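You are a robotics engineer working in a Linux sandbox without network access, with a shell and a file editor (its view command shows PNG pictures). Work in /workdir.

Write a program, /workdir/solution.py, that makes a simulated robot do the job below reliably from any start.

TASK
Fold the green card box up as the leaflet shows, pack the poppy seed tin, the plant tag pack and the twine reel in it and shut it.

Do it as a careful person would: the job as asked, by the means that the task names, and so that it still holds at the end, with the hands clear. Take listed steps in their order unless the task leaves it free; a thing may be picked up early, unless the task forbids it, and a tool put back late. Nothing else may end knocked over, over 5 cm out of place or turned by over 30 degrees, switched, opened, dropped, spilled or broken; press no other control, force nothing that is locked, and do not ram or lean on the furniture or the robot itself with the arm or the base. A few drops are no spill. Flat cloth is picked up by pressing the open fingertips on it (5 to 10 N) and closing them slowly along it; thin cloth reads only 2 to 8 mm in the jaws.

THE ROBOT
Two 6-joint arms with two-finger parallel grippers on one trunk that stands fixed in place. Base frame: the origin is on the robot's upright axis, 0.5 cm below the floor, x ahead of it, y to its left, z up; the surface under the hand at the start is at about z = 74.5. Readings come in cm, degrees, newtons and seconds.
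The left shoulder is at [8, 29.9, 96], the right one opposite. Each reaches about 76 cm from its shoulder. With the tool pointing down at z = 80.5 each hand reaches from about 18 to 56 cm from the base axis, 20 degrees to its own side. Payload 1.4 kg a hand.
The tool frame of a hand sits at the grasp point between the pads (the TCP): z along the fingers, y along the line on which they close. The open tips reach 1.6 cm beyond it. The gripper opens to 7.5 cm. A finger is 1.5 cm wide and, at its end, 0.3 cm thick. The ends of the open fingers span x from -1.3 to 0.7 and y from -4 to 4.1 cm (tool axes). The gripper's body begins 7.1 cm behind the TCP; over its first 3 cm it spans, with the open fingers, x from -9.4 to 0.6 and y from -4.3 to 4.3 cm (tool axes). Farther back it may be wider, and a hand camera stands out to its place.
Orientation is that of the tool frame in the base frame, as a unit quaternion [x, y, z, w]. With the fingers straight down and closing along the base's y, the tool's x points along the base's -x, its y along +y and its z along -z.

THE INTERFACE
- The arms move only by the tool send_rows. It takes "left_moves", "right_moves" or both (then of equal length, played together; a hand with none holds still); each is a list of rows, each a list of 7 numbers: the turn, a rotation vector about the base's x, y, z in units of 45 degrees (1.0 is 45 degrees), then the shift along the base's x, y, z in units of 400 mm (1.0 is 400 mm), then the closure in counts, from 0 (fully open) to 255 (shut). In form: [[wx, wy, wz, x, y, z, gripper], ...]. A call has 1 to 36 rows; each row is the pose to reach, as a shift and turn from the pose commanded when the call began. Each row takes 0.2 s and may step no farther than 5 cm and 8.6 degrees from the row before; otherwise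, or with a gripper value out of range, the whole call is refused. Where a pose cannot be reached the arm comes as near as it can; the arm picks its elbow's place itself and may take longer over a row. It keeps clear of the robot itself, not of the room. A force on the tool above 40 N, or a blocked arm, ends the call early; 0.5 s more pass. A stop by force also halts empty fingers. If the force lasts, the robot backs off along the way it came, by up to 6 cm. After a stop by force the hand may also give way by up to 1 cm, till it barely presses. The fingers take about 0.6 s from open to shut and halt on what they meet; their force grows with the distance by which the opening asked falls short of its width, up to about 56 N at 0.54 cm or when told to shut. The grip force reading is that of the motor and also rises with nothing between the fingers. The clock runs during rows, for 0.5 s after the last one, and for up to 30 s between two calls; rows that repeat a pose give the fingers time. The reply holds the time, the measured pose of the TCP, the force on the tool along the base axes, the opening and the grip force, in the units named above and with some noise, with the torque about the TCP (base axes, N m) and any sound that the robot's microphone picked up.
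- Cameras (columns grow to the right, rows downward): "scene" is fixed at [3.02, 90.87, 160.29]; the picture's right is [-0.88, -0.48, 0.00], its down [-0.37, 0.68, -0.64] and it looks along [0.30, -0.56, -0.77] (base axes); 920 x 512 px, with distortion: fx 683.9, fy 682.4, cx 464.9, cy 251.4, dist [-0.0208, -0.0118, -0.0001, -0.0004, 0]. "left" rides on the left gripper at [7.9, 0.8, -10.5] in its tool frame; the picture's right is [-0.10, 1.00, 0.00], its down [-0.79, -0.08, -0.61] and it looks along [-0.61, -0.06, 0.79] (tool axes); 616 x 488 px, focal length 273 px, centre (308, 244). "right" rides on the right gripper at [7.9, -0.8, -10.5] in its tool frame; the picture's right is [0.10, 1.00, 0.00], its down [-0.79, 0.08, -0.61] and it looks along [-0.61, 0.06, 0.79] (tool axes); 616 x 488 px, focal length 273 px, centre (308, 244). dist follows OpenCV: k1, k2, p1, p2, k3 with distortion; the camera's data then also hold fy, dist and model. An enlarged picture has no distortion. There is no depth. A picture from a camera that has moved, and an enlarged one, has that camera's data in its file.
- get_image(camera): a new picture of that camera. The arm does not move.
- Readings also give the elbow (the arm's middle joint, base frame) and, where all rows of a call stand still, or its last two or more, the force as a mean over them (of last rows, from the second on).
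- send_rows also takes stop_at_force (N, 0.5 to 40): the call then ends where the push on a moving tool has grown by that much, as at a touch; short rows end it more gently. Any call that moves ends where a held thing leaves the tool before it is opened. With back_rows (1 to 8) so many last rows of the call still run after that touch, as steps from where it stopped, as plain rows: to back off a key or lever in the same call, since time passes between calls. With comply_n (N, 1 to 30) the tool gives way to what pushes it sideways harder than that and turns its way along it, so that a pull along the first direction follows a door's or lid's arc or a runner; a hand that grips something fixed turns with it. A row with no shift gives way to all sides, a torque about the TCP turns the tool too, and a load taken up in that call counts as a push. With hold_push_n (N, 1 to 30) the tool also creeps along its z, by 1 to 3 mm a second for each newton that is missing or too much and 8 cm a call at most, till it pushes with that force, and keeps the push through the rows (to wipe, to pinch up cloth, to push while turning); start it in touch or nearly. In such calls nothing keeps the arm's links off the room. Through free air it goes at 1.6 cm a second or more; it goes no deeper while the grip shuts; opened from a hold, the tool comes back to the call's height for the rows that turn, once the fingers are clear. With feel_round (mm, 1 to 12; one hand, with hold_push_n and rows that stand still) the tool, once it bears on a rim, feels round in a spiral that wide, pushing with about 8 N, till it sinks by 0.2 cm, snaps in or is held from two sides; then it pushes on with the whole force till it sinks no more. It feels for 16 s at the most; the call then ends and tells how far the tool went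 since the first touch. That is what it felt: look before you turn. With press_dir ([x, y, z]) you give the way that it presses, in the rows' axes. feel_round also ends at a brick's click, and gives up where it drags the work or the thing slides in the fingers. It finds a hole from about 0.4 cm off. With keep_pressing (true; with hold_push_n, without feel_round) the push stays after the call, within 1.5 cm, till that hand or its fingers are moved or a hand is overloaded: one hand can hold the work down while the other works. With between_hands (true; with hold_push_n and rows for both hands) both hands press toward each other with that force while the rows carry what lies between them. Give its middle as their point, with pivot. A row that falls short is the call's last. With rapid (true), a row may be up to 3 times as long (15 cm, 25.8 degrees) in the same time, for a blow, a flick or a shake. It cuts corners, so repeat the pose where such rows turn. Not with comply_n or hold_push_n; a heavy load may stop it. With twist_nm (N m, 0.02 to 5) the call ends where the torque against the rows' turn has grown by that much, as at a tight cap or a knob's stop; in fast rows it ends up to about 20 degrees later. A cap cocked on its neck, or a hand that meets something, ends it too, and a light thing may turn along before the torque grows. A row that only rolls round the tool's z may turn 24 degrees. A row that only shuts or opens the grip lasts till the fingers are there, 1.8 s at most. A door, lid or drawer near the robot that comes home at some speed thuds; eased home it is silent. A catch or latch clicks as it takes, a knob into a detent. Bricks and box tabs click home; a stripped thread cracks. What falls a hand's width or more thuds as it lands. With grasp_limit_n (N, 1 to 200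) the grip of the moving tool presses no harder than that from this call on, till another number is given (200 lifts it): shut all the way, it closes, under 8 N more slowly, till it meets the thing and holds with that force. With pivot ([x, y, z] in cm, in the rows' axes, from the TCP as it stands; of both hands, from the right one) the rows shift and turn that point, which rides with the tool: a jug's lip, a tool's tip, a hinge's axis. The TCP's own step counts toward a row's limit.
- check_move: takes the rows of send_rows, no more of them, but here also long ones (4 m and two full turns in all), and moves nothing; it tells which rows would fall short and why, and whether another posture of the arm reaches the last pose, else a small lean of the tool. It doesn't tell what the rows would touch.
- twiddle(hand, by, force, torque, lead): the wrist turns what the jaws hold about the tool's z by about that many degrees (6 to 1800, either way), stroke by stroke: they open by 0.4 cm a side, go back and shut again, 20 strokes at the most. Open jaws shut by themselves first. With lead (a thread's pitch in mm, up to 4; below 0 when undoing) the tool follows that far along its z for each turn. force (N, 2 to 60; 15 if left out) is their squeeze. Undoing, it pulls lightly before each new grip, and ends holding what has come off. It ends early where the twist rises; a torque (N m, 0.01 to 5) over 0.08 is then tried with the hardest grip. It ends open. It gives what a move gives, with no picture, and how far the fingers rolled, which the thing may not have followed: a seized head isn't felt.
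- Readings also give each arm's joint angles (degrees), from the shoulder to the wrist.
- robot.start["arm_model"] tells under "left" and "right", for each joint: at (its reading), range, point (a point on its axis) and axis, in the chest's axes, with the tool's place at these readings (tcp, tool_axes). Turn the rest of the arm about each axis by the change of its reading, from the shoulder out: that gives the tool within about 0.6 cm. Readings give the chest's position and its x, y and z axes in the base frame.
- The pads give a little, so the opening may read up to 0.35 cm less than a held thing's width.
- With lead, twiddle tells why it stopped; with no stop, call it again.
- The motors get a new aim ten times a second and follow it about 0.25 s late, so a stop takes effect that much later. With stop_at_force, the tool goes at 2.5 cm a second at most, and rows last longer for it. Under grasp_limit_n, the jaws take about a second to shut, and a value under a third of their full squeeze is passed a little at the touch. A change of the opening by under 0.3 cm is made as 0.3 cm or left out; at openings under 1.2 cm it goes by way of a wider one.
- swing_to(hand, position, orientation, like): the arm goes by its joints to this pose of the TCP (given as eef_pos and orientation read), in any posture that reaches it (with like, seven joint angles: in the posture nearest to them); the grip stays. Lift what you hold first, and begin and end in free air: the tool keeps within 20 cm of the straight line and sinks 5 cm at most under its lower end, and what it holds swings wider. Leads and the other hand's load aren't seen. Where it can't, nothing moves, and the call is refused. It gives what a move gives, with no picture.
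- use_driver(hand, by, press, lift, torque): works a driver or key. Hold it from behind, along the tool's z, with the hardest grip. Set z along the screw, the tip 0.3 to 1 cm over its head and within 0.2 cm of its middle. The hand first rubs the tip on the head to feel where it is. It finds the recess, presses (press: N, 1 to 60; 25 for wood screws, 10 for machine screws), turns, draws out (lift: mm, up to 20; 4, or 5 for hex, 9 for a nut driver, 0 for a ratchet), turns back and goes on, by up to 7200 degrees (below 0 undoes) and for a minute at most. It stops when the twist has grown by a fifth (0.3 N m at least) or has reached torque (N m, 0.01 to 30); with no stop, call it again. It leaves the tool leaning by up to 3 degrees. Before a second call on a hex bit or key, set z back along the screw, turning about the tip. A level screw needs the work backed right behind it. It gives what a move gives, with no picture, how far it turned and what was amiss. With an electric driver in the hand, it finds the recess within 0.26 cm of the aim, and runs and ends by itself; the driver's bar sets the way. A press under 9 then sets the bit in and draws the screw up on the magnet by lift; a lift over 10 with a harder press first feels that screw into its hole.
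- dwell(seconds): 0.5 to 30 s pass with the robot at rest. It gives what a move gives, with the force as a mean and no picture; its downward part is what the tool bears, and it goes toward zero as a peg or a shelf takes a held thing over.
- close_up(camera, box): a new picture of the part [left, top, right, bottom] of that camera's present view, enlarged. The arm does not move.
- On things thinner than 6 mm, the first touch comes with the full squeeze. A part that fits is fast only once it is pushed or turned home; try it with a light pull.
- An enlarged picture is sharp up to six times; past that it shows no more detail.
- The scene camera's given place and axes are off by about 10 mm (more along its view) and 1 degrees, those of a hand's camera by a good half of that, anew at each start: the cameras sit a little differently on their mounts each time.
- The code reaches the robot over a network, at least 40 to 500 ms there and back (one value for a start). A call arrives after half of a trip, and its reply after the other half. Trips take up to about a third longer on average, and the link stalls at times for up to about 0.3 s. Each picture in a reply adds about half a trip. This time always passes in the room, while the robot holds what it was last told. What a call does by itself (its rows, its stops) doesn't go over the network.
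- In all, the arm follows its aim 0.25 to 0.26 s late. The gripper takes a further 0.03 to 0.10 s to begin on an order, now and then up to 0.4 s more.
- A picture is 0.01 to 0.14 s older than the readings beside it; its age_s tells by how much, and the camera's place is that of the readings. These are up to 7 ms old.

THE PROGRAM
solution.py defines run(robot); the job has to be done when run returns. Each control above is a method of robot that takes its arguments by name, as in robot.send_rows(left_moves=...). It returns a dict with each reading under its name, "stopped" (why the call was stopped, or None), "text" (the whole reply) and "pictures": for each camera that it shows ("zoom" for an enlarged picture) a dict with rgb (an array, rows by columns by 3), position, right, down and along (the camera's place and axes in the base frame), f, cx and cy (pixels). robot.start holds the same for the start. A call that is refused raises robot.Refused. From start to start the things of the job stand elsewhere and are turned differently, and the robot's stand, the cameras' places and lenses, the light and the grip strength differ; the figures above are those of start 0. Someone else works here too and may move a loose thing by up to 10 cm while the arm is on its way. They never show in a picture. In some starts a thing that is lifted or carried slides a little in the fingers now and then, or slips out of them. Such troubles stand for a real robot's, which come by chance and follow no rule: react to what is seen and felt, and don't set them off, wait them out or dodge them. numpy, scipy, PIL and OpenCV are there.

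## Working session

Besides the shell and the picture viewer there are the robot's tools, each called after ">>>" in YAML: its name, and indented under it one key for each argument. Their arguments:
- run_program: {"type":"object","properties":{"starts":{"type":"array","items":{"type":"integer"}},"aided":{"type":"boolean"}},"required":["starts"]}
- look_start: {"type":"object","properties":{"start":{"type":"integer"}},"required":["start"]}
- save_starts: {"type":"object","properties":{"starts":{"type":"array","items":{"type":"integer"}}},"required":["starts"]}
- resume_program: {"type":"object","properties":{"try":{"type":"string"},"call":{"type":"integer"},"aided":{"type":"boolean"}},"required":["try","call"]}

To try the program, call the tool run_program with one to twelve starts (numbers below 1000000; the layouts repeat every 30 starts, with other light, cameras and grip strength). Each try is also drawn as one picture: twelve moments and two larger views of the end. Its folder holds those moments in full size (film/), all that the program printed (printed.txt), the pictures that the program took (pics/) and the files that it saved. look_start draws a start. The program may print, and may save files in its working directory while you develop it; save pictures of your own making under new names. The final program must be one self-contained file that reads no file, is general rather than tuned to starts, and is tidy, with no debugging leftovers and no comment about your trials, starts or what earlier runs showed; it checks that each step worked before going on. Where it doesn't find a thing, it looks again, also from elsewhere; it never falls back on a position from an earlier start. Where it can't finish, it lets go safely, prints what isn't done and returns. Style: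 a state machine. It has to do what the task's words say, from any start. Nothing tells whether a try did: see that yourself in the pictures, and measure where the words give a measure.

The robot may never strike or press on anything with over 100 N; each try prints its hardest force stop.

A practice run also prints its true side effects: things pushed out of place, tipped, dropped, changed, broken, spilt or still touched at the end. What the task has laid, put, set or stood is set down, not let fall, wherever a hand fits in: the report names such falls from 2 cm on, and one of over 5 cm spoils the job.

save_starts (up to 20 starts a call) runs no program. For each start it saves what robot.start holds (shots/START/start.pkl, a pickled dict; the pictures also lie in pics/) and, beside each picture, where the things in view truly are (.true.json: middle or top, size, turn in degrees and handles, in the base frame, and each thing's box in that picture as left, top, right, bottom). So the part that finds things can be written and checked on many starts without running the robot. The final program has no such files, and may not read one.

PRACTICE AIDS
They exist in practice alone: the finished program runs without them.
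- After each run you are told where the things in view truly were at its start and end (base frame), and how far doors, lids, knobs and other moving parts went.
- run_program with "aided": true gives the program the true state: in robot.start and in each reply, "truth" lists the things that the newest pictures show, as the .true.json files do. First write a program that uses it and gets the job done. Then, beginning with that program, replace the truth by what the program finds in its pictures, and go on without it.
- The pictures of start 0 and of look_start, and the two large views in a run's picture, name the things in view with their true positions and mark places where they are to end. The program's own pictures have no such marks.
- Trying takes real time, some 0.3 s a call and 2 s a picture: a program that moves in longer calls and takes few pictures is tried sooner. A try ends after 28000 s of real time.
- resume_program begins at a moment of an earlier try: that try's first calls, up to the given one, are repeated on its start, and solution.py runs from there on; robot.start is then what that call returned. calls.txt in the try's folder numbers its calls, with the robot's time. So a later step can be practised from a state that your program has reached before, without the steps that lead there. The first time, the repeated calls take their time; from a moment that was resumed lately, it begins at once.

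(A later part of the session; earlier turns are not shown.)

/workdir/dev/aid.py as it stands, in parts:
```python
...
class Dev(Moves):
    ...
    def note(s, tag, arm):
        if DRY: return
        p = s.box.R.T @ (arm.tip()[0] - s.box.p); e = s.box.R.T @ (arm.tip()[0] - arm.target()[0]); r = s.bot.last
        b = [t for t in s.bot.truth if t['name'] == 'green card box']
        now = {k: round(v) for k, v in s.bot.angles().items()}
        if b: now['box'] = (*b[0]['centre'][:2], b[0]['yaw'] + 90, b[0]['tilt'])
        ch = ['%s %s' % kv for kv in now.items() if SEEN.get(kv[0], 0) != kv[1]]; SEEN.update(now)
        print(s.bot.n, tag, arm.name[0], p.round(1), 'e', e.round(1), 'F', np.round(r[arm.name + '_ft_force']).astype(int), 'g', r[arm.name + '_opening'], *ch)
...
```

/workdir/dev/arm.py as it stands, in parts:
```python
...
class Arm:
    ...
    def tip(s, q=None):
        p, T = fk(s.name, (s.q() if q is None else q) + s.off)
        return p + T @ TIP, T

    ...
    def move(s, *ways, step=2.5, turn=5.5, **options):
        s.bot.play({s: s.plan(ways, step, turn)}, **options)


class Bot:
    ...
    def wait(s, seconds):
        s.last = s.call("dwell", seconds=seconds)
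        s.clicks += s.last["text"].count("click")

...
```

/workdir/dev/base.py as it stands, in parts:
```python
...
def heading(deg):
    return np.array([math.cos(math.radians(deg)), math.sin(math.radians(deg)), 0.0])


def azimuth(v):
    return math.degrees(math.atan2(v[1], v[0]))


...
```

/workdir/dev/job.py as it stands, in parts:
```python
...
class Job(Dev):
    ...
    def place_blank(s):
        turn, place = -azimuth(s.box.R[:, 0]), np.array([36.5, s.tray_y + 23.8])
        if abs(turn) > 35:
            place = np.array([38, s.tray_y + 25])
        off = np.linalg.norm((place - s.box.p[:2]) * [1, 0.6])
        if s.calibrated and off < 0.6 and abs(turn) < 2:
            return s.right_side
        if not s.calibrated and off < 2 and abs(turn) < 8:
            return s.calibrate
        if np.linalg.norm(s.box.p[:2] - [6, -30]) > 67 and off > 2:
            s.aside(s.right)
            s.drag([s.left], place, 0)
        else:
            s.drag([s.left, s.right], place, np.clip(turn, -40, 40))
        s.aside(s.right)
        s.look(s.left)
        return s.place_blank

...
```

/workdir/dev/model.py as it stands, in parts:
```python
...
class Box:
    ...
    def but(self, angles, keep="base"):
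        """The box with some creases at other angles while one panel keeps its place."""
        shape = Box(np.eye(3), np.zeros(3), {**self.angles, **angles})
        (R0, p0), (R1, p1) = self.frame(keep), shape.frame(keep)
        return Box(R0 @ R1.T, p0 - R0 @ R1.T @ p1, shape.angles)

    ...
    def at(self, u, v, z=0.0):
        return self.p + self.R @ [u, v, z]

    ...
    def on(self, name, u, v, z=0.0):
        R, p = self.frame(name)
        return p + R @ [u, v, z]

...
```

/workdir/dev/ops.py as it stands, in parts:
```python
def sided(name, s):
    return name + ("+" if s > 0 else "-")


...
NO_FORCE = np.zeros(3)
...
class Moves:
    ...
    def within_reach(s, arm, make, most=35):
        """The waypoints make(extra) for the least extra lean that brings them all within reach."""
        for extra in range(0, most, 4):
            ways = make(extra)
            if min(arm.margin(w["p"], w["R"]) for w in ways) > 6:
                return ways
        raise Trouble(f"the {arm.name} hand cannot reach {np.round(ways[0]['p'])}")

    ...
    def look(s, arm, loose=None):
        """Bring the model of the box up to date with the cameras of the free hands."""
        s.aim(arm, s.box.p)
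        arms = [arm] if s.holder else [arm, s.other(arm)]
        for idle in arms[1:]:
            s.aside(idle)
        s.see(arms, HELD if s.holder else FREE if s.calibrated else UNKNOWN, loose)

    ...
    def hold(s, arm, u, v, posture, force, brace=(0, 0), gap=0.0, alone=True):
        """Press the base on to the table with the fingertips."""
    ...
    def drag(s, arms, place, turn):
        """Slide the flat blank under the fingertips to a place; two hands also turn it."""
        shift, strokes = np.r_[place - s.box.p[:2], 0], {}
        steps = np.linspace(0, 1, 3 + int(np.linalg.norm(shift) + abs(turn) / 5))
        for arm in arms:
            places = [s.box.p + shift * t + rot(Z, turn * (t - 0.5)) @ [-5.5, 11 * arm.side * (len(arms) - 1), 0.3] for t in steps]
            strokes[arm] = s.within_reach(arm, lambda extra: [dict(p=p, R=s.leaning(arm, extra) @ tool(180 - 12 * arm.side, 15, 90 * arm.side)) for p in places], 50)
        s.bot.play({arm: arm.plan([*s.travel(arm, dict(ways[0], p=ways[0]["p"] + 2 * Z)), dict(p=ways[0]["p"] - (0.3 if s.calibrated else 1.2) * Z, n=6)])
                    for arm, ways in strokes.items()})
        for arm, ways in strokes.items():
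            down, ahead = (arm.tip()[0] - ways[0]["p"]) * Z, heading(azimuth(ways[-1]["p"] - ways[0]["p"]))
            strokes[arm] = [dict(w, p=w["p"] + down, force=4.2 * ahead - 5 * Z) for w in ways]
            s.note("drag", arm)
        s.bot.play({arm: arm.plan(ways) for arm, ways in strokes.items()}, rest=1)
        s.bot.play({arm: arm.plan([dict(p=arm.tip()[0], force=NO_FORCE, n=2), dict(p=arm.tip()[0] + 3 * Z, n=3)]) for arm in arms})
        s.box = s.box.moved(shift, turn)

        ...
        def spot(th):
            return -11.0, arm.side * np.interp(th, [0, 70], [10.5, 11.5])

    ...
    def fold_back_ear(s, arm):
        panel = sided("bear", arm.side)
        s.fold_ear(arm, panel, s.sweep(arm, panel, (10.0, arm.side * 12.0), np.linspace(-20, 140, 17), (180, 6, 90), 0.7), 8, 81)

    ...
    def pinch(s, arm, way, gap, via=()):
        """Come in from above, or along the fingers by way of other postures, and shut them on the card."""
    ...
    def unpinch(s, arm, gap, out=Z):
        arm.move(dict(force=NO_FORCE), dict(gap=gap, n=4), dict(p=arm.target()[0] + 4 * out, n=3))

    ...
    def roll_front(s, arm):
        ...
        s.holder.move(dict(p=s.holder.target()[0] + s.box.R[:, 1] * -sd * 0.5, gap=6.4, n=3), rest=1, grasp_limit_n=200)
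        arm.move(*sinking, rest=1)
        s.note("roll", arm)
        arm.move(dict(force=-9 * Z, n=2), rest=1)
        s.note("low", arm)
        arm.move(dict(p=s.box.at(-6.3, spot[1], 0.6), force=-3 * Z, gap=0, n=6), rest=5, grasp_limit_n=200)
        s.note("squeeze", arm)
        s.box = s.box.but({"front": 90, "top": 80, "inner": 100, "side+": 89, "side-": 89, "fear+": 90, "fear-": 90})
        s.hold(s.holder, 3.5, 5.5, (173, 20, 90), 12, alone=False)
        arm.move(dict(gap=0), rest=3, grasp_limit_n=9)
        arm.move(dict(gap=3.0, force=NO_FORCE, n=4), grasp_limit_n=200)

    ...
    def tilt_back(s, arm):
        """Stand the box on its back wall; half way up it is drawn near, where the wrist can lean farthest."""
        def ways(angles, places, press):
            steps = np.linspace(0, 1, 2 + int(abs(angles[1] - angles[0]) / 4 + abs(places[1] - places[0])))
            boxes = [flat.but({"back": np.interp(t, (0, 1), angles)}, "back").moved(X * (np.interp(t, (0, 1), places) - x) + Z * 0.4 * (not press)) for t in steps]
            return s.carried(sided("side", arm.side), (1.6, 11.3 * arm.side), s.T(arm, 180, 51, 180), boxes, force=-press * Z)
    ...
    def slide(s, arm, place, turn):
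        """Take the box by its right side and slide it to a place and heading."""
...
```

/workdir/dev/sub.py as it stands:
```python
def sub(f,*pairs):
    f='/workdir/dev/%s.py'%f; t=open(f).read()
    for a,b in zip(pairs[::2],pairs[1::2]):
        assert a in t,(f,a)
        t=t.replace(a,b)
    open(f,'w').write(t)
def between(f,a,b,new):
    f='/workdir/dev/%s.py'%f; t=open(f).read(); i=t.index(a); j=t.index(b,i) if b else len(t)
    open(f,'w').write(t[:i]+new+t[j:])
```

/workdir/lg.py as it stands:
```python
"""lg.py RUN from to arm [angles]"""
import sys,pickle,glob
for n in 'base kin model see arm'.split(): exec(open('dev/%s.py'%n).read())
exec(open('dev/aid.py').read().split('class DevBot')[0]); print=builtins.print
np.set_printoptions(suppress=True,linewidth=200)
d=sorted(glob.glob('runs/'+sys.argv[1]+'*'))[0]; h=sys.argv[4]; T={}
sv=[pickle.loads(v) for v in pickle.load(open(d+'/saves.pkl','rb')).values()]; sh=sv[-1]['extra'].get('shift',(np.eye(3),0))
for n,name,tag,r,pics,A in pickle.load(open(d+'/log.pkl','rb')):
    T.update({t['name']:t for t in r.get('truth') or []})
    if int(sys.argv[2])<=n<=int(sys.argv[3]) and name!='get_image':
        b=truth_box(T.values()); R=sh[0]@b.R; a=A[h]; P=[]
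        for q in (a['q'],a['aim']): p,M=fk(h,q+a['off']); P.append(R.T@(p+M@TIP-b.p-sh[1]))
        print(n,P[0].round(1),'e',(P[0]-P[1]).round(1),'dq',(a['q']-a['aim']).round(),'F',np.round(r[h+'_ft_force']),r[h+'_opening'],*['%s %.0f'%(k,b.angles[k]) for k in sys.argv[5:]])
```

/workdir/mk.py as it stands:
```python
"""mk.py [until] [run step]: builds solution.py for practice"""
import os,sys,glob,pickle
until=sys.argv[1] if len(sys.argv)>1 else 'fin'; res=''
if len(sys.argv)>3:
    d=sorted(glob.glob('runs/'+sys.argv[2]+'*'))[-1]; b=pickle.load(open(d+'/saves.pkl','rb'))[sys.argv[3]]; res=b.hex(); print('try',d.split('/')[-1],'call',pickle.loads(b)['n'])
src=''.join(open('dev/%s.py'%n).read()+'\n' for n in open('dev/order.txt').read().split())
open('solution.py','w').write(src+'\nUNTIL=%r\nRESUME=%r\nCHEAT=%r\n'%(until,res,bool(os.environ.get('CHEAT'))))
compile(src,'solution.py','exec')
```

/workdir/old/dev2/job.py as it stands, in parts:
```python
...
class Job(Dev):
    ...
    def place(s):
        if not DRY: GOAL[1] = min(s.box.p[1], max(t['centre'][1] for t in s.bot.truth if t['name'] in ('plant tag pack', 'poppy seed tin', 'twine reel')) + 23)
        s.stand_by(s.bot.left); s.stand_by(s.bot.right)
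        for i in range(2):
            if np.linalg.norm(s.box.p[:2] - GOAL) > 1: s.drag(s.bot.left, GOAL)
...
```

```bash
cd /workdir; for r in 069_start28 069_start25 068_start25 064_start15 064_start26; do echo $r; grep -B3 -A3 "press r" runs/$r/notes.txt | grep -v "^--" | cut -c1-170 | head -9; done; ls runs/072_start4/pics | grep png | tail -4
```

```text
069_start28
350 squeeze r [-6.5 -5.3  1. ] e [-0.2  0.   0.4] F [-1 -2 12] g 0.84 inner 106 top 75
TEXT 352 ['heard: click, click']
== front_tabs 1 354 t 452.9
358 press r [-4.  -2.8  3.2] e [-0.2  0.1  0. ] F [ 0 -2 13] g 0.0 inner 100 top 79
360 press r [-4.2 -3.2  2.8] e [-0.5 -0.3 -0.4] F [ 4 -1 20] g 0.0 inner 88 top 91 front 89
373 LOOK 16 784/1166 [42.3 10.8 75. ] -1 err [-0.04 -0.08 -0.  ] -0.1 fear+ 97/90 front 88/89 top 97/94 inner 93/85
== left_back_ear 1 373 t 476.4
377 pinch l [-0.  -9.9  2.3] e [-0.  -0.2 -0.2] F [ 4 -2  3] g 0.19 inner 85 top 94 box (42.5, 9.3, -3.0, 0)
069_start25
335 squeeze r [-6.5 -5.3  0.9] e [-0.2  0.   0.3] F [ 1  0 11] g 0.87 side+ 88 side- 89 top 73 inner 107
== front_tabs 1 339 t 371.2
TEXT 343 ['heard: click, click']
343 press r [-3.8 -2.8  3.2] e [-0.1  0.1 -0. ] F [ 1  0 14] g 0.0 side+ 89 top 81 inner 98
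345 press r [-4.2 -3.2  2.7] e [-0.5 -0.3 -0.5] F [ 4  0 21] g 0.0 front 89 top 84 inner 96
358 LOOK 12 822/1132 [42.  18.5 74.9] 1 err [-0.03 -0.09 -0.  ] -0.1 front 89/89 top 68/88 inner 121/91
== left_back_ear 1 358 t 393.0
362 pinch l [-0.1 -9.7  2.4] e [-0.1  0.  -0.2] F [-2  1  2] g 0.21 top 88 inner 91 box (41.9, 17.6, 0.0, 0)
068_start25
064_start15
142 look r [-7.  -5.4  0.6] e [-0.7 -0.1  0. ] F [-3 -4  8] g 2.99 side+ 89 inner 103 top 76 side- 89
== front_lock 142 t 265.8
TEXT 144 ['heard: click, click']
144 press r [-4.  -3.1  2.9] e [-0.2 -0.2 -0.3] F [ 1 -1 12] g 0.0 top 81 inner 98 box (40.3, 14.8, -95.0, 0)
145 press r [-4.1 -3.2  2.7] e [-0.4 -0.3 -0.5] F [ 4 -1 22] g 0.0 top 84 inner 95 front 89
146 press r [-4.4 -3.7  1.8] e [-0.7 -0.8 -1.4] F [ 6  0 26] g 0.0 top 91 inner 88
148 look r [-3.5 -3.1  5. ] e [ 0.2 -0.2 -0.2] F [ 0  0 -1] g 0.0 top 94 side+ 90 inner 85 side- 90
== end 150 t 283.9
152 pinch l [-0.7 -9.9  1.9] e [-0.7 -0.2 -0.6] F [0 0 1] g 0.2 box (40.3, 14.7, -95.0, 0)
064_start26
423_left.png
424_right.png
483_left.png
484_right.png
```

```bash
cd /workdir/dev && python3 - <<'E'
from sub import *
sub('ops','force=4.2 * ahead - 5 * Z) for w in ways]','force=pull - 5 * Z) for w in ways]',
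'''            down, ahead = (arm.tip()[0] - ways[0]["p"]) * Z, heading(azimuth(ways[-1]["p"] - ways[0]["p"]))
''','''            down, stroke = (arm.tip()[0] - ways[0]["p"]) * Z, ways[-1]["p"] - ways[0]["p"]
            pull = heading(azimuth(stroke)) * min(3.8, 1.8 + 0.35 * np.linalg.norm(stroke))
''',
'''        s.hold(s.holder, 3.5, 5.5, (173, 20, 90), 12, alone=False)
        arm.move(dict(gap=0), rest=3, grasp_limit_n=9)
''','''        for squeeze in (8, 10, 12):
            arm.move(dict(gap=0), rest=3, grasp_limit_n=squeeze)
            arm.move(dict(p=s.box.at(-6.3, spot[1], 0.3), force=-2 * squeeze * Z, n=4), rest=2)
            s.note("stroke", arm)
            arm.move(dict(force=-3 * Z, n=2))
            if s.bot.clicks >= 2:
                break
            arm.move(dict(gap=1.4, force=NO_FORCE, n=3), dict(p=s.box.at(-6.3, spot[1], 1.5), n=3), dict(gap=0, n=3))
        s.hold(s.holder, 3.5, 5.5, (173, 20, 90), 12, alone=False)
''')
sub('job','''        off = np.linalg.norm((place - s.box.p[:2]) * [1, 0.6])
        if s.calibrated and off < 0.6 and abs(turn) < 2:
            return s.right_side
        if not s.calibrated and off < 2 and abs(turn) < 8:
            return s.calibrate
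''','''        off = np.linalg.norm(place - s.box.p[:2])
        if s.calibrated and off < 1.6 and abs(turn) < 4 and s.box.p[1] > place[1] - 0.8:
            return s.right_side
        if not s.calibrated and off < 2.5 and abs(turn) < 8:
            return s.calibrate
''')
E
cd .. && CHEAT=1 python3 mk.py goods 072_start4 front_wall
```

```text
try 072_start4 call 384
```

>>> resume_program:
  try: "072_start4"
  call: 384
  aided: true

```text
start 4: the program ran to its end; ended at 755 s after 203 calls; force stops 0; side effects: none; picture: runs/073_start4/film.png
truly, at the start (base frame, cm): green card box middle [45.6, 27.3, 73.5], turned -94.0 degrees; poppy seed tin middle [33.5, -1.8, 74.6], turned -86.0 degrees; green card box inside top [45.8, 27.3, 73.6], turned -94.0 degrees; plant tag pack middle [41.8, -1.1, 74.6], turned -82.0 degrees; twine reel middle [50.1, -0.5, 74.7], turned -86.0 degrees; moisture meter middle [27.9, -55.1, 90.3], turned 94.0 degrees; green card box front wall middle [36.6, 27.9, 73.5], turned to -0.0 degrees (shut 90.0, open 0.0); green card box wall top middle [33.9, 28.1, 73.5], turned to -0.0 degrees (shut 90.0, open 0.0); green card box inner wall middle [31.3, 28.3, 73.5], turned to 0.0 degrees (shut 90.0, open 0.0); seedling tray middle [55.2, -57.3, 92.5], turned 94.0 degrees; green card box left front ear middle [37.2, 39.9, 73.5], turned to -0.0 degrees (shut 90.0, open 0.0); green card box left side middle [46.4, 39.3, 73.5], turned to 0.0 degrees (shut 90.0, open 0.0); green card box right front ear middle [35.6, 16.0, 73.5], turned to -0.0 degrees (shut 90.0, open 0.0); green card box right side middle [44.8, 15.3, 73.5], turned to 0.0 degrees (shut 90.0, open 0.0); green card box back wall middle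 [54.6, 26.7, 73.5], turned to -0.0 degrees (shut 90.0, open 0.0); green card box left back ear middle [55.4, 38.7, 73.5], turned to 0.0 degrees (shut 90.0, open 0.0)
truly, at the end (base frame, cm): green card box middle [33.2, 20.2, 73.5], turned -93.0 degrees; poppy seed tin middle [33.5, -1.8, 74.6], turned -86.0 degrees; green card box inside top [33.3, 20.2, 73.6], turned -93.0 degrees; plant tag pack middle [41.8, -1.1, 74.6], turned -82.0 degrees; twine reel middle [50.1, -0.5, 74.7], turned -86.0 degrees; green card box wall top middle [26.8, 20.5, 78.2], turned to 88.4 degrees (shut 90.0, open 0.0); green card box front wall middle [26.5, 20.5, 75.8], turned to 89.4 degrees (shut 90.0, open 0.0); green card box right side middle [32.7, 10.5, 75.8], turned to 89.0 degrees (shut 90.0, open 0.0); green card box left side middle [33.6, 29.8, 75.8], turned to 90.4 degrees (shut 90.0, open 0.0); goods tray middle [41.8, -1.1, 73.9], turned -86.0 degrees; green card box right front ear middle [26.5, 13.8, 75.9], turned to 89.6 degrees (shut 90.0, open 0.0); green card box right back ear middle [39.9, 12.7, 75.9], turned to 72.4 degrees (shut 90.0, open 0.0); green card box left back ear middle [40.3, 26.9, 75.8], turned to 78.9 degrees (shut 90.0, open 0.0); green card box right lid wing middle [50.4, 8.4, 74.4], turned to 0.3 degrees (shut 90.0, open 0.0); green card box back wall middle [42.2, 19.8, 73.6], turned to 2.8 degrees (shut 90.0, open 0.0); green card box left lid wing middle [51.4, 30.3, 74.4], turned to 0.5 degrees (shut 90.0, open 0.0)
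truly, parts that move: green card box front wall turns from 90 (shut) to 0 (open) degrees: -0 at the start, -0 to 90.6 on the way, 89.4 at the end; green card box wall top turns from 90 (shut) to 0 (open) degrees: -0 at the start, -0 to 98.6 on the way, 88.4 at the end; green card box inner wall turns from 90 (shut) to 0 (open) degrees: 0 at the start, 0 to 103.3 on the way, 90.7 at the end; green card box left front ear turns from 90 (shut) to 0 (open) degrees: -0 at the start, -15.8 to 133 on the way, 89.6 at the end; green card box left side turns from 90 (shut) to 0 (open) degrees: 0 at the start, 0 to 141.8 on the way, 90.4 at the end; green card box right front ear turns from 90 (shut) to 0 (open) degrees: -0 at the start, -6.5 to 115.2 on the way, 89.6 at the end; green card box right side turns from 90 (shut) to 0 (open) degrees: 0 at the start, 0 to 137.6 on the way, 89 at the end; green card box back wall turns from 90 (shut) to 0 (open) degrees: -0 at the start, -0.8 to 17.1 on the way, 2.8 at the end
FAIL back_wall Trouble('tries')
```

```bash
cd /workdir && cat $(ls -d runs/* | tail -1)/notes.txt | cut -c1-190
```

```text
== front_wall 1 384 t 462.4
CHECK 387 right hand would fall short: row 10, 11, 12, 13 (row 10: the arm would meet the robot's body; short by 1.7 cm and 1.0 degrees; no clear posture reaches the last pose from here; it 
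CHECK 388 right hand would fall short: row 10, 11, 12, 13 (row 10: the arm would meet the robot's body; short by 0.8 cm and 0.0 degrees; no clear posture reaches the last pose from here; it 
398 clamp l [4.1 7.2 0.5] e [-0.4  0.  -0.2] F [ 1  5 25] g 5.4 front 80 top 7 inner 6 fear+ 89 side+ 92 fear- 85 side- 69 bear+ 5 bear- -1 box (41.1, 20.2, 1.0, 0)
408 roll r [-5.5 -5.   2.9] e [-0.   0.3  0.8] F [-2 -1 10] g 2.75 front 90 top 99 inner 40 fear+ 90 side+ 91 fear- 90 side- 90 bear+ 0
410 low r [-5.8 -5.3  0.8] e [-0.3 -0.  -1.2] F [1 1 7] g 2.74 top 98 inner 58
412 squeeze r [-6.6 -5.2  0.8] e [-0.3  0.1  0.2] F [ 0 -1  8] g 0.86 top 77 inner 103 side+ 90
416 stroke r [-6.7 -5.5  0.4] e [-0.4 -0.2  0.1] F [-1 -2 22] g 0.86 top 78
TEXT 424 ['heard: click, click']
424 stroke r [-6.9 -6.  -0.2] e [-0.6 -0.7 -0.5] F [-2 -4 25] g 0.88 top 80 inner 101 side+ 89 side- 89 box (41.1, 20.1, 1.0, 0)
== front_tabs 1 432 t 511.7
436 press r [-4.1 -2.7  3.1] e [-0.3  0.2 -0.1] F [ 1 -1 10] g 0.0 inner 99
438 press r [-4.3 -3.   2.6] e [-0.6 -0.1 -0.6] F [ 4 -1 18] g 0.0 front 89 top 87 inner 92
451 LOOK 0 767/1132 [41.9 19.7 73.5] 1 err [-0.47 -0.09 -0.  ] 0.1 front 79/89 top 89/91 inner 73/89
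== left_back_ear 1 451 t 533.4
455 pinch l [ 0.  -9.9  2.5] e [ 0.  -0.2 -0.1] F [-1  0  3] g 0.2 top 91 inner 89 box (41.1, 20.0, 1.0, 0)
465 LOOK 1 805/1130 [34.8 20.7 73.5] 0 err [-0.17 -0.   -0.  ] -0.1 
483 ear l [4.1 6.5 2.3] e [-0.1 -0.  -0.1] F [ 4 -1 -1] g 0.0 side+ 90 side- 90 bear+ 138 box (33.7, 21.0, 1.0, 0)
489 LOOK 2 371/563 [34.9 20.6 73.5] 1 err [-0.09 -0.07 -0.  ] 0.3 bear+ 84/79
== right_back_ear 1 489 t 586.6
509 ear r [ 5.  -5.7  2.3] e [ 0.1  0.  -0. ] F [5 4 0] g 0.0 bear+ 79 bear- 127 box (33.6, 20.8, -1.0, 0)
515 LOOK 3 358/561 [35.  20.6 73.5] -1 err [ 0.14  0.09 -0.  ] -0.2 bear- 79/73
== back_wall 1 515 t 617.6
521 pinch l [1.2 9.5 1.2] e [-0.4 -0.1 -0.5] F [0 1 2] g 0.2 bear- 73 box (33.6, 20.6, 0.0, 0)
526 tilt l [1.6 9.6 5.3] e [0.4 0.1 0.1] F [-6  1  6] g 0.2 top 89 inner 90 back 16 bear+ 80 bear- 76 box (34.8, 20.7, 0.0, 25)
CHECK 527 left hand would fall short: row 25, 26, 27, 28 (row 25: the arm would meet the robot's body; short by 0.6 cm and 1.0 degrees; another posture of the arm reaches the last pose)
CHECK 528 left hand would fall short: row 26, 27, 28 (row 26: the arm would meet the robot's body; short by 0.4 cm and 3.0 degrees; another posture of the arm reaches the last pose)
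CHECK 531 left hand would fall short: row 6, 7, 8 (row 6: the arm would meet the robot's body; short by 1.4 cm and 1.0 degrees; another posture of the arm reaches the last pose)
CHECK 532 left hand would fall short: row 6, 7, 8 (row 6: the arm would meet the robot's body; short by 1.2 cm and 1.0 degrees; another posture of the arm reaches the last pose)
CHECK 535 left hand would fall short: row 2, 3, 4, 5, 6, 7, 8, 9, 10, 11, 12, 13, 14, 15, 16 (row 2: the arm would meet the robot's body; short by 2.1 cm and 0.0 degrees; another posture of 
541 LOOK 4 693/1011 [34.2 20.4 73.5] -2 err [-0.17 -0.03 -0.  ] 0.2 back 2/1
== back_wall 2 541 t 665.5
545 pinch l [1.4 9.6 1.1] e [-0.2 -0.  -0.5] F [-2  0 -1] g 0.2 side- 89 back 1 bear+ 79 bear- 72 box (33.1, 20.5, -1.0, 0)
550 tilt l [1.9 9.5 5.3] e [0.2 0.1 0. ] F [-4  1  6] g 0.2 back 16 bear+ 80 bear- 77 box (34.4, 20.5, -1.0, 26)
CHECK 551 left hand would fall short: row 25, 26, 27, 28 (row 25: the arm would meet the robot's body; short by 0.3 cm and 0.0 degrees; another posture of the arm reaches the last pose)
CHECK 552 left hand would fall short: row 27, 28 (row 27: the arm would meet the robot's body; short by 0.7 cm and 5.0 degrees; another posture of the arm reaches the last pose)
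CHECK 555 left hand would fall short: row 6, 7, 8 (row 6: the arm would meet the robot's body; short by 1.3 cm and 1.0 degrees; another posture of the arm reaches the last pose)
CHECK 556 left hand would fall short: row 6, 7, 8 (row 6: the arm would meet the robot's body; short by 1.3 cm and 1.0 degrees; another posture of the arm reaches the last pose)
564 LOOK 5 658/1007 [33.9 20.1 73.5] -3 err [-0.18 -0.08 -0.  ] -0.2 back 4/3
== back_wall 3 564 t 710.2
568 pinch l [1.3 9.7 1.2] e [-0.3  0.1 -0.4] F [-1  1  7] g 0.2 back 3 bear+ 79 bear- 72 box (33.0, 20.5, -2.0, 0)
573 tilt l [2.1 9.5 5.4] e [0.2 0.1 0.2] F [-6  1  6] g 0.2 top 88 inner 91 back 17 bear+ 80 bear- 77 box (34.4, 20.1, -2.0, 26)
CHECK 574 left hand would fall short: row 26, 27, 28 (row 26: the arm would meet the robot's body; short by 0.7 cm and 4.0 degrees; another posture of the arm reaches the last pose)
CHECK 575 left hand would fall short: row 27, 28 (row 27: the arm would meet the robot's body; short by 0.4 cm and 3.0 degrees; another posture of the arm reaches the last pose)
CHECK 578 left hand would fall short: row 6, 7, 8 (row 6: the arm would meet the robot's body; short by 1.4 cm and 1.0 degrees; another posture of the arm reaches the last pose)
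CHECK 579 left hand would fall short: row 6, 7, 8 (row 6: the arm would meet the robot's body; short by 1.2 cm and 1.0 degrees; another posture of the arm reaches the last pose)
587 LOOK 6 676/999 [34.2 19.8 73.5] -3 err [-0.2  -0.06 -0.  ] -0.2 back 4/3
== back_wall 4 587 t 754.4
FAIL back_wall Trouble('tries')
```

```bash
cd /workdir/dev && python3 - <<'E'
from sub import *
between('ops','    def tilt_back(','    def slide(','''    def tilt_back(s, arm):
        """Stand the box on its back wall: the hand turns with it half the way, then the card swivels between the pads."""
        def make(extra):
            ways = []
            for th in np.arange(0, 89, 4.0):
                box, T = s.box.but({"back": 0}).but({"back": th}, "back"), s.T(arm, 180, 36 - min(th, 52 - extra), 180)
                ways.append(dict(p=box.on(sided("side", arm.side), 4.6, 12.7 * arm.side) + T[:, 2], R=T, box=box,
                                 force=s.box.R @ [3.5, 0, -7] * min(1, th / 24)))
            return ways
        ways = s.within_reach(arm, make)
        s.pinch(arm, ways[0], 2.5)
        arm.move(*ways[:14])
        s.note("half", arm)
        arm.move(*[dict(w, n=2) for w in ways[14:]], rest=1, grasp_limit_n=15)
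        s.bot.wait(6.0)
        s.note("tilt", arm)
        arm.move(*[dict(w, force=-Z) for w in ways[:12:-1]])
        s.note("back", arm)
        arm.move(*[dict(w, force=-Z) for w in ways[12::-1]], grasp_limit_n=200)
        s.note("down", arm)
        s.box = s.box.but({"back": 38, "lid": 0.5})
        s.unpinch(arm, 2.5)
        s.look(arm, {"back": (5, 20, 50)})

''')
E
cd .. && CHEAT=1 python3 mk.py goods 073_start4 back_wall
```

```text
try 073_start4 call 515
```

>>> resume_program:
  try: "073_start4"
  call: 515
  aided: true

```text
start 4: the program ran to its end; ended at 743 s after 65 calls; force stops 0; side effects: none; picture: runs/074_start4/film.png
truly, at the start (base frame, cm): green card box middle [45.6, 27.3, 73.5], turned -94.0 degrees; poppy seed tin middle [33.5, -1.8, 74.6], turned -86.0 degrees; green card box inside top [45.8, 27.3, 73.6], turned -94.0 degrees; plant tag pack middle [41.8, -1.1, 74.6], turned -82.0 degrees; twine reel middle [50.1, -0.5, 74.7], turned -86.0 degrees; moisture meter middle [27.9, -55.1, 90.3], turned 94.0 degrees; green card box front wall middle [36.6, 27.9, 73.5], turned to -0.0 degrees (shut 90.0, open 0.0); green card box wall top middle [33.9, 28.1, 73.5], turned to -0.0 degrees (shut 90.0, open 0.0); green card box inner wall middle [31.3, 28.3, 73.5], turned to 0.0 degrees (shut 90.0, open 0.0); seedling tray middle [55.2, -57.3, 92.5], turned 94.0 degrees; green card box left front ear middle [37.2, 39.9, 73.5], turned to -0.0 degrees (shut 90.0, open 0.0); green card box left side middle [46.4, 39.3, 73.5], turned to 0.0 degrees (shut 90.0, open 0.0); green card box right front ear middle [35.6, 16.0, 73.5], turned to -0.0 degrees (shut 90.0, open 0.0); green card box right side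 middle [44.8, 15.3, 73.5], turned to 0.0 degrees (shut 90.0, open 0.0); green card box back wall middle [54.6, 26.7, 73.5], turned to -0.0 degrees (shut 90.0, open 0.0); green card box left back ear middle [55.4, 38.7, 73.5], turned to 0.0 degrees (shut 90.0, open 0.0)
truly, at the end (base frame, cm): green card box middle [33.3, 20.1, 73.5], turned -91.0 degrees; poppy seed tin middle [33.5, -1.8, 74.6], turned -86.0 degrees; green card box inside top [33.5, 20.1, 73.6], turned -91.0 degrees; plant tag pack middle [41.8, -1.1, 74.6], turned -82.0 degrees; twine reel middle [50.1, -0.5, 74.7], turned -86.0 degrees; green card box right side middle [33.1, 10.4, 75.8], turned to 88.4 degrees (shut 90.0, open 0.0); green card box wall top middle [27.0, 20.3, 78.3], turned to 76.2 degrees (shut 90.0, open 0.0); goods tray middle [41.8, -1.1, 73.9], turned -86.0 degrees; green card box left side middle [33.6, 29.8, 75.8], turned to 89.8 degrees (shut 90.0, open 0.0); green card box right front ear middle [26.9, 13.5, 75.9], turned to 89.9 degrees (shut 90.0, open 0.0); green card box inner wall middle [27.4, 20.2, 76.0], turned to 102.7 degrees (shut 90.0, open 0.0); green card box front wall middle [26.7, 20.3, 75.8], turned to 89.6 degrees (shut 90.0, open 0.0); green card box right back ear middle [40.3, 12.7, 75.9], turned to 72.5 degrees (shut 90.0, open 0.0); green card box left back ear middle [40.3, 27.0, 75.8], turned to 79.0 degrees (shut 90.0, open 0.0); green card box right lid wing middle [50.7, 8.7, 75.6], turned to 0.2 degrees (shut 90.0, open 0.0); green card box back wall middle [42.3, 19.9, 73.9], turned to 10.5 degrees (shut 90.0, open 0.0)
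truly, parts that move: green card box front wall turns from 90 (shut) to 0 (open) degrees: -0 at the start, -0 to 90.6 on the way, 89.6 at the end; green card box wall top turns from 90 (shut) to 0 (open) degrees: -0 at the start, -0 to 98.6 on the way, 76.2 at the end; green card box inner wall turns from 90 (shut) to 0 (open) degrees: 0 at the start, 0 to 103.3 on the way, 102.7 at the end; green card box left front ear turns from 90 (shut) to 0 (open) degrees: -0 at the start, -0 to 90.1 on the way, 89.6 at the end; green card box left side turns from 90 (shut) to 0 (open) degrees: 0 at the start, 0 to 92 on the way, 89.8 at the end; green card box right front ear turns from 90 (shut) to 0 (open) degrees: -0 at the start, -0 to 105.6 on the way, 89.9 at the end; green card box right side turns from 90 (shut) to 0 (open) degrees: 0 at the start, 0 to 90 on the way, 88.4 at the end; green card box back wall turns from 90 (shut) to 0 (open) degrees: -0 at the start, -0 to 30.9 on the way, 10.5 at the end
FAIL back_wall Trouble('tries')
```

```bash
cd /workdir && cat $(ls -d runs/* | tail -1)/notes.txt | cut -c1-190
```

```text
== back_wall 1 515 t 617.8
521 pinch l [4.8 9.6 1.8] e [-0.4 -0.1 -0.4] F [1 0 3] g 0.22 front 89 top 91 inner 89 fear+ 90 side+ 90 fear- 90 side- 90 bear+ 79 bear- 73 box (33.6, 20.7, 0.0, 0)
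523 half l [12.4  9.7  3.3] e [4.9 0.  0.8] F [-5  0 14] g 0.25 top 85 inner 94 back 15 bear- 74 lid 6 box (41.4, 20.7, 0.0, 21)
526 tilt l [12.6  9.7  2.9] e [3.2 0.1 1.7] F [-5  1 16] g 0.25 front 90 top 81 inner 98 side+ 89 back 25 bear+ 81 bear- 81 lid 0 box (41.6, 20.7, 0.0, 25)
528 back l [10.   9.7  3.1] e [ 2.5 -0.   0.5] F [7 0 4] g 0.25 back 26 box (39.3, 20.6, 0.0, 26)
530 down l [4.8 9.6 2.3] e [-0.4 -0.   0.1] F [1 0 3] g 0.22 side+ 90 back 9 bear+ 79 bear- 72 box (33.6, 20.6, -1.0, 3)
538 LOOK 0 705/1083 [34.8 20.3 73.5] -1 err [-0.13 -0.02 -0.  ] 0.1 top 90/81 inner 89/98 back 9/8
== back_wall 2 538 t 661.5
542 pinch l [5.  9.7 1.9] e [-0.2  0.1 -0.4] F [0 0 2] g 0.2 side- 89 back 8 lid -1 box (33.7, 20.6, 0.0, 0)
544 half l [13.   9.8  3.8] e [5.5 0.1 1.2] F [-6  0 14] g 0.23 top 79 inner 100 back 17 bear+ 80 bear- 74 lid 12 box (41.7, 20.5, -1.0, 28)
547 tilt l [12.9  9.8  2.9] e [3.5 0.2 1.7] F [-4  1 14] g 0.25 top 77 inner 102 side+ 88 back 28 bear+ 82 bear- 82 lid 1 box (41.6, 20.5, -1.0, 28)
549 back l [9.7 9.7 3.1] e [2.2 0.1 0.5] F [7 1 3] g 0.25 back 31 lid 0 box (38.8, 20.4, 0.0, 31)
551 down l [4.6 9.6 2.3] e [-0.6 -0.1  0.1] F [1 0 4] g 0.22 side+ 90 back 12 bear+ 79 bear- 72 box (33.4, 20.3, -1.0, 2)
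559 LOOK 1 674/1055 [34.6 20.  73.5] -1 err [-0.07 -0.06 -0.  ] 0.2 bear- 77/72 back 11/10
== back_wall 3 559 t 702.0
563 pinch l [5.  9.6 1.9] e [-0.2 -0.1 -0.4] F [0 1 2] g 0.2 side- 88 back 10 box (33.4, 20.2, -1.0, 0)
565 half l [12.9  9.8  3.9] e [5.4 0.1 1.4] F [-5  1 14] g 0.23 back 17 bear+ 80 bear- 74 lid 14 box (41.4, 20.2, -1.0, 31)
568 tilt l [12.5  9.8  3. ] e [3.2 0.1 1.8] F [-6  1 15] g 0.25 top 76 inner 103 side+ 89 back 25 bear+ 81 bear- 80 lid 2 box (41.2, 20.2, -1.0, 25)
570 back l [9.8 9.7 3.2] e [2.3 0.1 0.6] F [7 0 4] g 0.25 side+ 88 back 26 bear- 81 box (38.8, 20.1, -1.0, 26)
572 down l [4.7 9.6 2.3] e [-0.5 -0.1  0.1] F [1 0 4] g 0.22 side+ 90 back 12 bear+ 79 bear- 72 box (33.3, 20.1, -1.0, 2)
580 LOOK 2 660/1042 [34.4 19.7 73.5] -2 err [-0.17 -0.05 -0.  ] 0.2 back 12/10
== back_wall 4 580 t 743.0
FAIL back_wall Trouble('tries')
```

```bash
cd /workdir/dev && python3 - <<'E'
from sub import *
sub('ops','4.6, 12.7 * arm.side) + T[:, 2], R=T','5.9, 13.0 * arm.side), R=T','[3.5, 0, -7] * min(1, th / 24)','[1.8, 0, -13] * min(1, th / 36)','grasp_limit_n=15)','grasp_limit_n=20)')
E
cd .. && CHEAT=1 python3 mk.py goods 073_start4 back_wall
```

```text
try 073_start4 call 515
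```

>>> resume_program:
  try: "073_start4"
  call: 515
  aided: true

```text
start 4: the program ran to its end; ended at 638 s after 10 calls; force stops 1, the hardest at 40 N; side effects: swap box left side is still touched; swap box left back ear is still touched; picture: runs/075_start4/film.png
truly, at the start (base frame, cm): green card box middle [45.6, 27.3, 73.5], turned -94.0 degrees; poppy seed tin middle [33.5, -1.8, 74.6], turned -86.0 degrees; green card box inside top [45.8, 27.3, 73.6], turned -94.0 degrees; plant tag pack middle [41.8, -1.1, 74.6], turned -82.0 degrees; twine reel middle [50.1, -0.5, 74.7], turned -86.0 degrees; moisture meter middle [27.9, -55.1, 90.3], turned 94.0 degrees; green card box front wall middle [36.6, 27.9, 73.5], turned to -0.0 degrees (shut 90.0, open 0.0); green card box wall top middle [33.9, 28.1, 73.5], turned to -0.0 degrees (shut 90.0, open 0.0); green card box inner wall middle [31.3, 28.3, 73.5], turned to 0.0 degrees (shut 90.0, open 0.0); seedling tray middle [55.2, -57.3, 92.5], turned 94.0 degrees; green card box left front ear middle [37.2, 39.9, 73.5], turned to -0.0 degrees (shut 90.0, open 0.0); green card box left side middle [46.4, 39.3, 73.5], turned to 0.0 degrees (shut 90.0, open 0.0); green card box right front ear middle [35.6, 16.0, 73.5], turned to -0.0 degrees (shut 90.0, open 0.0); green card box right side middle [44.8, 15.3, 73.5], turned to 0.0 degrees (shut 90.0, open 0.0); green card box back wall middle [54.6, 26.7, 73.5], turned to -0.0 degrees (shut 90.0, open 0.0); green card box left back ear middle [55.4, 38.7, 73.5], turned to 0.0 degrees (shut 90.0, open 0.0)
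truly, at the end (base frame, cm): green card box middle [39.6, 20.6, 78.7], turned -90.0 degrees; poppy seed tin middle [33.5, -1.8, 74.6], turned -86.0 degrees; plant tag pack middle [41.8, -1.1, 74.6], turned -82.0 degrees; twine reel middle [50.1, -0.5, 74.7], turned -86.0 degrees; green card box left side middle [41.5, 30.3, 80.1], turned to 88.8 degrees (shut 90.0, open 0.0); green card box left lid wing middle [55.0, 31.5, 74.0], turned to 0.7 degrees (shut 90.0, open 0.0); green card box back wall middle [46.2, 20.6, 73.5], turned to 51.2 degrees (shut 90.0, open 0.0); green card box left front ear middle [37.5, 27.4, 85.2], turned to 86.5 degrees (shut 90.0, open 0.0); green card box lid middle [54.6, 20.6, 74.0], turned to 4.6 degrees (shut 90.0, open 0.0); green card box inner wall middle [39.1, 20.6, 87.5], turned to 59.1 degrees (shut 90.0, open 0.0); green card box front wall middle [36.0, 20.7, 86.2], turned to 52.6 degrees (shut 90.0, open 0.0); green card box wall top middle [36.9, 20.6, 88.6], turned to 49.5 degrees (shut 90.0, open 0.0); green card box right back ear middle [45.9, 13.2, 75.1], turned to 80.4 degrees (shut 90.0, open 0.0); moisture meter middle [27.9, -55.1, 90.3], turned 94.0 degrees; green card box lid flap middle [62.7, 20.5, 74.6], turned to 0.0 degrees (shut 90.0, open 0.0); green card box right side middle [41.4, 10.6, 80.1], turned to 81.7 degrees (shut 90.0, open 0.0)
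truly, parts that move: green card box front wall turns from 90 (shut) to 0 (open) degrees: -0 at the start, -0 to 89.5 on the way, 52.6 at the end; green card box wall top turns from 90 (shut) to 0 (open) degrees: -0 at the start, -0 to 90.6 on the way, 49.5 at the end; green card box inner wall turns from 90 (shut) to 0 (open) degrees: 0 at the start, 0 to 102 on the way, 59.1 at the end; green card box left front ear turns from 90 (shut) to 0 (open) degrees: -0 at the start, -0 to 89.9 on the way, 86.5 at the end; green card box left side turns from 90 (shut) to 0 (open) degrees: 0 at the start, 0 to 89.8 on the way, 88.8 at the end; green card box right front ear turns from 90 (shut) to 0 (open) degrees: -0 at the start, -0 to -0 on the way, -0 at the end; green card box right side turns from 90 (shut) to 0 (open) degrees: 0 at the start, 0 to 89.5 on the way, 81.7 at the end; green card box back wall turns from 90 (shut) to 0 (open) degrees: -0 at the start, -0 to 51.2 on the way, 51.2 at the end
FAIL back_wall Trouble('stopped in row 18 (left hand): the force on the tool passed its limit at 40 N (the readings are from after the stop); the commanded pose is now the measured one')
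```

```bash
cd /workdir && cat $(ls -d runs/* | tail -1)/notes.txt | cut -c1-190
```

```text
== back_wall 1 515 t 617.8
521 pinch l [5.7 9.6 3. ] e [-0.2 -0.  -0.3] F [0 0 3] g 0.2 front 89 top 91 inner 89 fear+ 90 side+ 90 fear- 90 side- 90 bear+ 75 bear- 73 box (33.9, 20.7, 0.0, 0)
523 half l [10.8  9.8  5. ] e [2.  0.1 2.3] F [-5  2 26] g 0.22 front 90 top 77 inner 102 side+ 88 back 18 bear+ 76 bear- 75 wing+ 1 lid 21 box (38.5, 20.7, 0.0, 39)
TEXT 525 ['stops so far: 1, the hardest at 40 N', 'stopped in row 18 (left hand): the force on the tool passed its limit at 40 N (the readings are from after the stop)']
FAIL back_wall Trouble('stopped in row 18 (left hand): the force on the tool passed its limit at 40 N (the readings are from after the stop); the commanded pose is now the measured one')
```

```bash
cd /workdir/dev && python3 - <<'E'
from sub import *
sub('ops','5.9, 13.0 * arm.side), R=T','5.2, 12.7 * arm.side), R=T','[1.8, 0, -13] * min(1, th / 36)','[1.5, 0, -7] * min(1, th / 36)','np.linspace(-20, 140, 17)','np.linspace(-20, 152, 18)','0.7), 8, 81)','0.7), 8, 86)')
E
cd .. && CHEAT=1 python3 mk.py goods 073_start4 left_back_ear; python3 lg.py 073_start4 495 512 right bear-
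```

```text
try 073_start4 call 451
495 [ -4.2 -22.8  18.2] e [-0.1  0.2  0.2] dq [ 0. -0.  0. -0.  0. -0.] F [1. 2. 1.] 7.51 bear- -1
497 [  9.3 -11.7   2.1] e [-0.3 -0.2 -0.2] dq [ 0.  0. -1.  1.  0.  0.] F [ 0. -0.  2.] 0.0 bear- -1
499 [10.5 -9.2  2.9] e [0.5 0.3 0.6] dq [-0. -0. -0. -1. -0.  0.] F [-5. -6.  1.] 0.0 bear- 8
501 [ 9.7 -8.1  2.3] e [ 0.1 -0.3 -0. ] dq [-0. -0.  1. -0.  0.  0.] F [-4. -6.  1.] 0.0 bear- 27
503 [ 8.3 -6.8  2.4] e [-0.1 -0.3  0.1] dq [-0. -1.  1.  0.  0. -0.] F [ 3. -0.  0.] 0.0 bear- 58
505 [ 7.2 -6.2  1.7] e [ 0.2 -0.4 -0.7] dq [-0.  0.  1. -1.  0.  0.] F [4. 2. 0.] 0.0 bear- 88
507 [ 6.7 -6.   1.9] e [ 0.9 -0.7 -0.5] dq [-1.  0. -0. -0.  1. -0.] F [ 6.  4. -1.] 0.0 bear- 105
509 [ 5.3 -5.4  2.3] e [ 0.1  0.  -0. ] dq [ 0.  0. -0.  0.  1.  0.] F [5. 4. 0.] 0.0 bear- 127
510 [ 5.3 -5.4  2.3] e [ 0.1  0.  -0. ] dq [ 0.  0. -0.  0.  1.  0.] F [ 6.  3. -0.] 0.0 bear- 127
512 [ 9.4 -6.5  2.8] e [0.3 0.  0.4] dq [-0. -1.  0. -0.  0. -0.] F [-6. -6.  2.] 0.0 bear- 73
```

>>> resume_program:
  try: "073_start4"
  call: 451
  aided: true

```text
start 4: the program ran to its end; ended at 932 s after 214 calls; force stops 0; side effects: none; picture: runs/076_start4/film.png
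truly, at the start (base frame, cm): green card box middle [45.6, 27.3, 73.5], turned -94.0 degrees; poppy seed tin middle [33.5, -1.8, 74.6], turned -86.0 degrees; green card box inside top [45.8, 27.3, 73.6], turned -94.0 degrees; plant tag pack middle [41.8, -1.1, 74.6], turned -82.0 degrees; twine reel middle [50.1, -0.5, 74.7], turned -86.0 degrees; moisture meter middle [27.9, -55.1, 90.3], turned 94.0 degrees; green card box front wall middle [36.6, 27.9, 73.5], turned to -0.0 degrees (shut 90.0, open 0.0); green card box wall top middle [33.9, 28.1, 73.5], turned to -0.0 degrees (shut 90.0, open 0.0); green card box inner wall middle [31.3, 28.3, 73.5], turned to 0.0 degrees (shut 90.0, open 0.0); seedling tray middle [55.2, -57.3, 92.5], turned 94.0 degrees; green card box left front ear middle [37.2, 39.9, 73.5], turned to -0.0 degrees (shut 90.0, open 0.0); green card box left side middle [46.4, 39.3, 73.5], turned to 0.0 degrees (shut 90.0, open 0.0); green card box right front ear middle [35.6, 16.0, 73.5], turned to -0.0 degrees (shut 90.0, open 0.0); green card box right side middle [44.8, 15.3, 73.5], turned to 0.0 degrees (shut 90.0, open 0.0); green card box back wall middle [54.6, 26.7, 73.5], turned to -0.0 degrees (shut 90.0, open 0.0); green card box left back ear middle [55.4, 38.7, 73.5], turned to 0.0 degrees (shut 90.0, open 0.0)
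truly, at the end (base frame, cm): green card box middle [31.4, 21.5, 73.5], turned -124.0 degrees; poppy seed tin middle [33.5, -1.8, 74.6], turned -86.0 degrees; green card box inside top [31.5, 21.4, 73.6], turned -124.0 degrees; plant tag pack middle [41.8, -1.1, 74.6], turned -82.0 degrees; twine reel middle [50.1, -0.5, 74.7], turned -86.0 degrees; green card box left side middle [36.8, 29.4, 75.8], turned to 90.8 degrees (shut 90.0, open 0.0); green card box wall top middle [26.1, 25.0, 78.2], turned to 90.5 degrees (shut 90.0, open 0.0); green card box right side middle [25.9, 13.5, 75.8], turned to 89.3 degrees (shut 90.0, open 0.0); green card box front wall middle [25.9, 25.2, 75.8], turned to 89.4 degrees (shut 90.0, open 0.0); green card box inner wall middle [26.4, 24.8, 75.9], turned to 88.6 degrees (shut 90.0, open 0.0); green card box right back ear middle [32.8, 12.0, 75.8], turned to 87.2 degrees (shut 90.0, open 0.0); green card box right lid wing middle [39.3, 5.0, 80.1], turned to 92.2 degrees (shut 90.0, open 0.0); green card box left back ear middle [40.7, 23.6, 75.8], turned to 85.9 degrees (shut 90.0, open 0.0); green card box back wall middle [38.6, 16.5, 74.6], turned to 27.3 degrees (shut 90.0, open 0.0); green card box lid middle [44.9, 12.3, 78.4], turned to -0.7 degrees (shut 90.0, open 0.0); green card box lid flap middle [49.0, 9.4, 83.0], turned to 77.6 degrees (shut 90.0, open 0.0)
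truly, parts that move: green card box front wall turns from 90 (shut) to 0 (open) degrees: -0 at the start, -0 to 90.6 on the way, 89.4 at the end; green card box wall top turns from 90 (shut) to 0 (open) degrees: -0 at the start, -0 to 98.6 on the way, 90.5 at the end; green card box inner wall turns from 90 (shut) to 0 (open) degrees: 0 at the start, 0 to 103.3 on the way, 88.6 at the end; green card box left front ear turns from 90 (shut) to 0 (open) degrees: -0 at the start, -0 to 90.1 on the way, 89.6 at the end; green card box left side turns from 90 (shut) to 0 (open) degrees: 0 at the start, 0 to 92 on the way, 90.8 at the end; green card box right front ear turns from 90 (shut) to 0 (open) degrees: -0 at the start, -0 to 105.6 on the way, 89.6 at the end; green card box right side turns from 90 (shut) to 0 (open) degrees: 0 at the start, 0 to 90 on the way, 89.3 at the end; green card box back wall turns from 90 (shut) to 0 (open) degrees: -0 at the start, -0 to 67.1 on the way, 27.3 at the end
```

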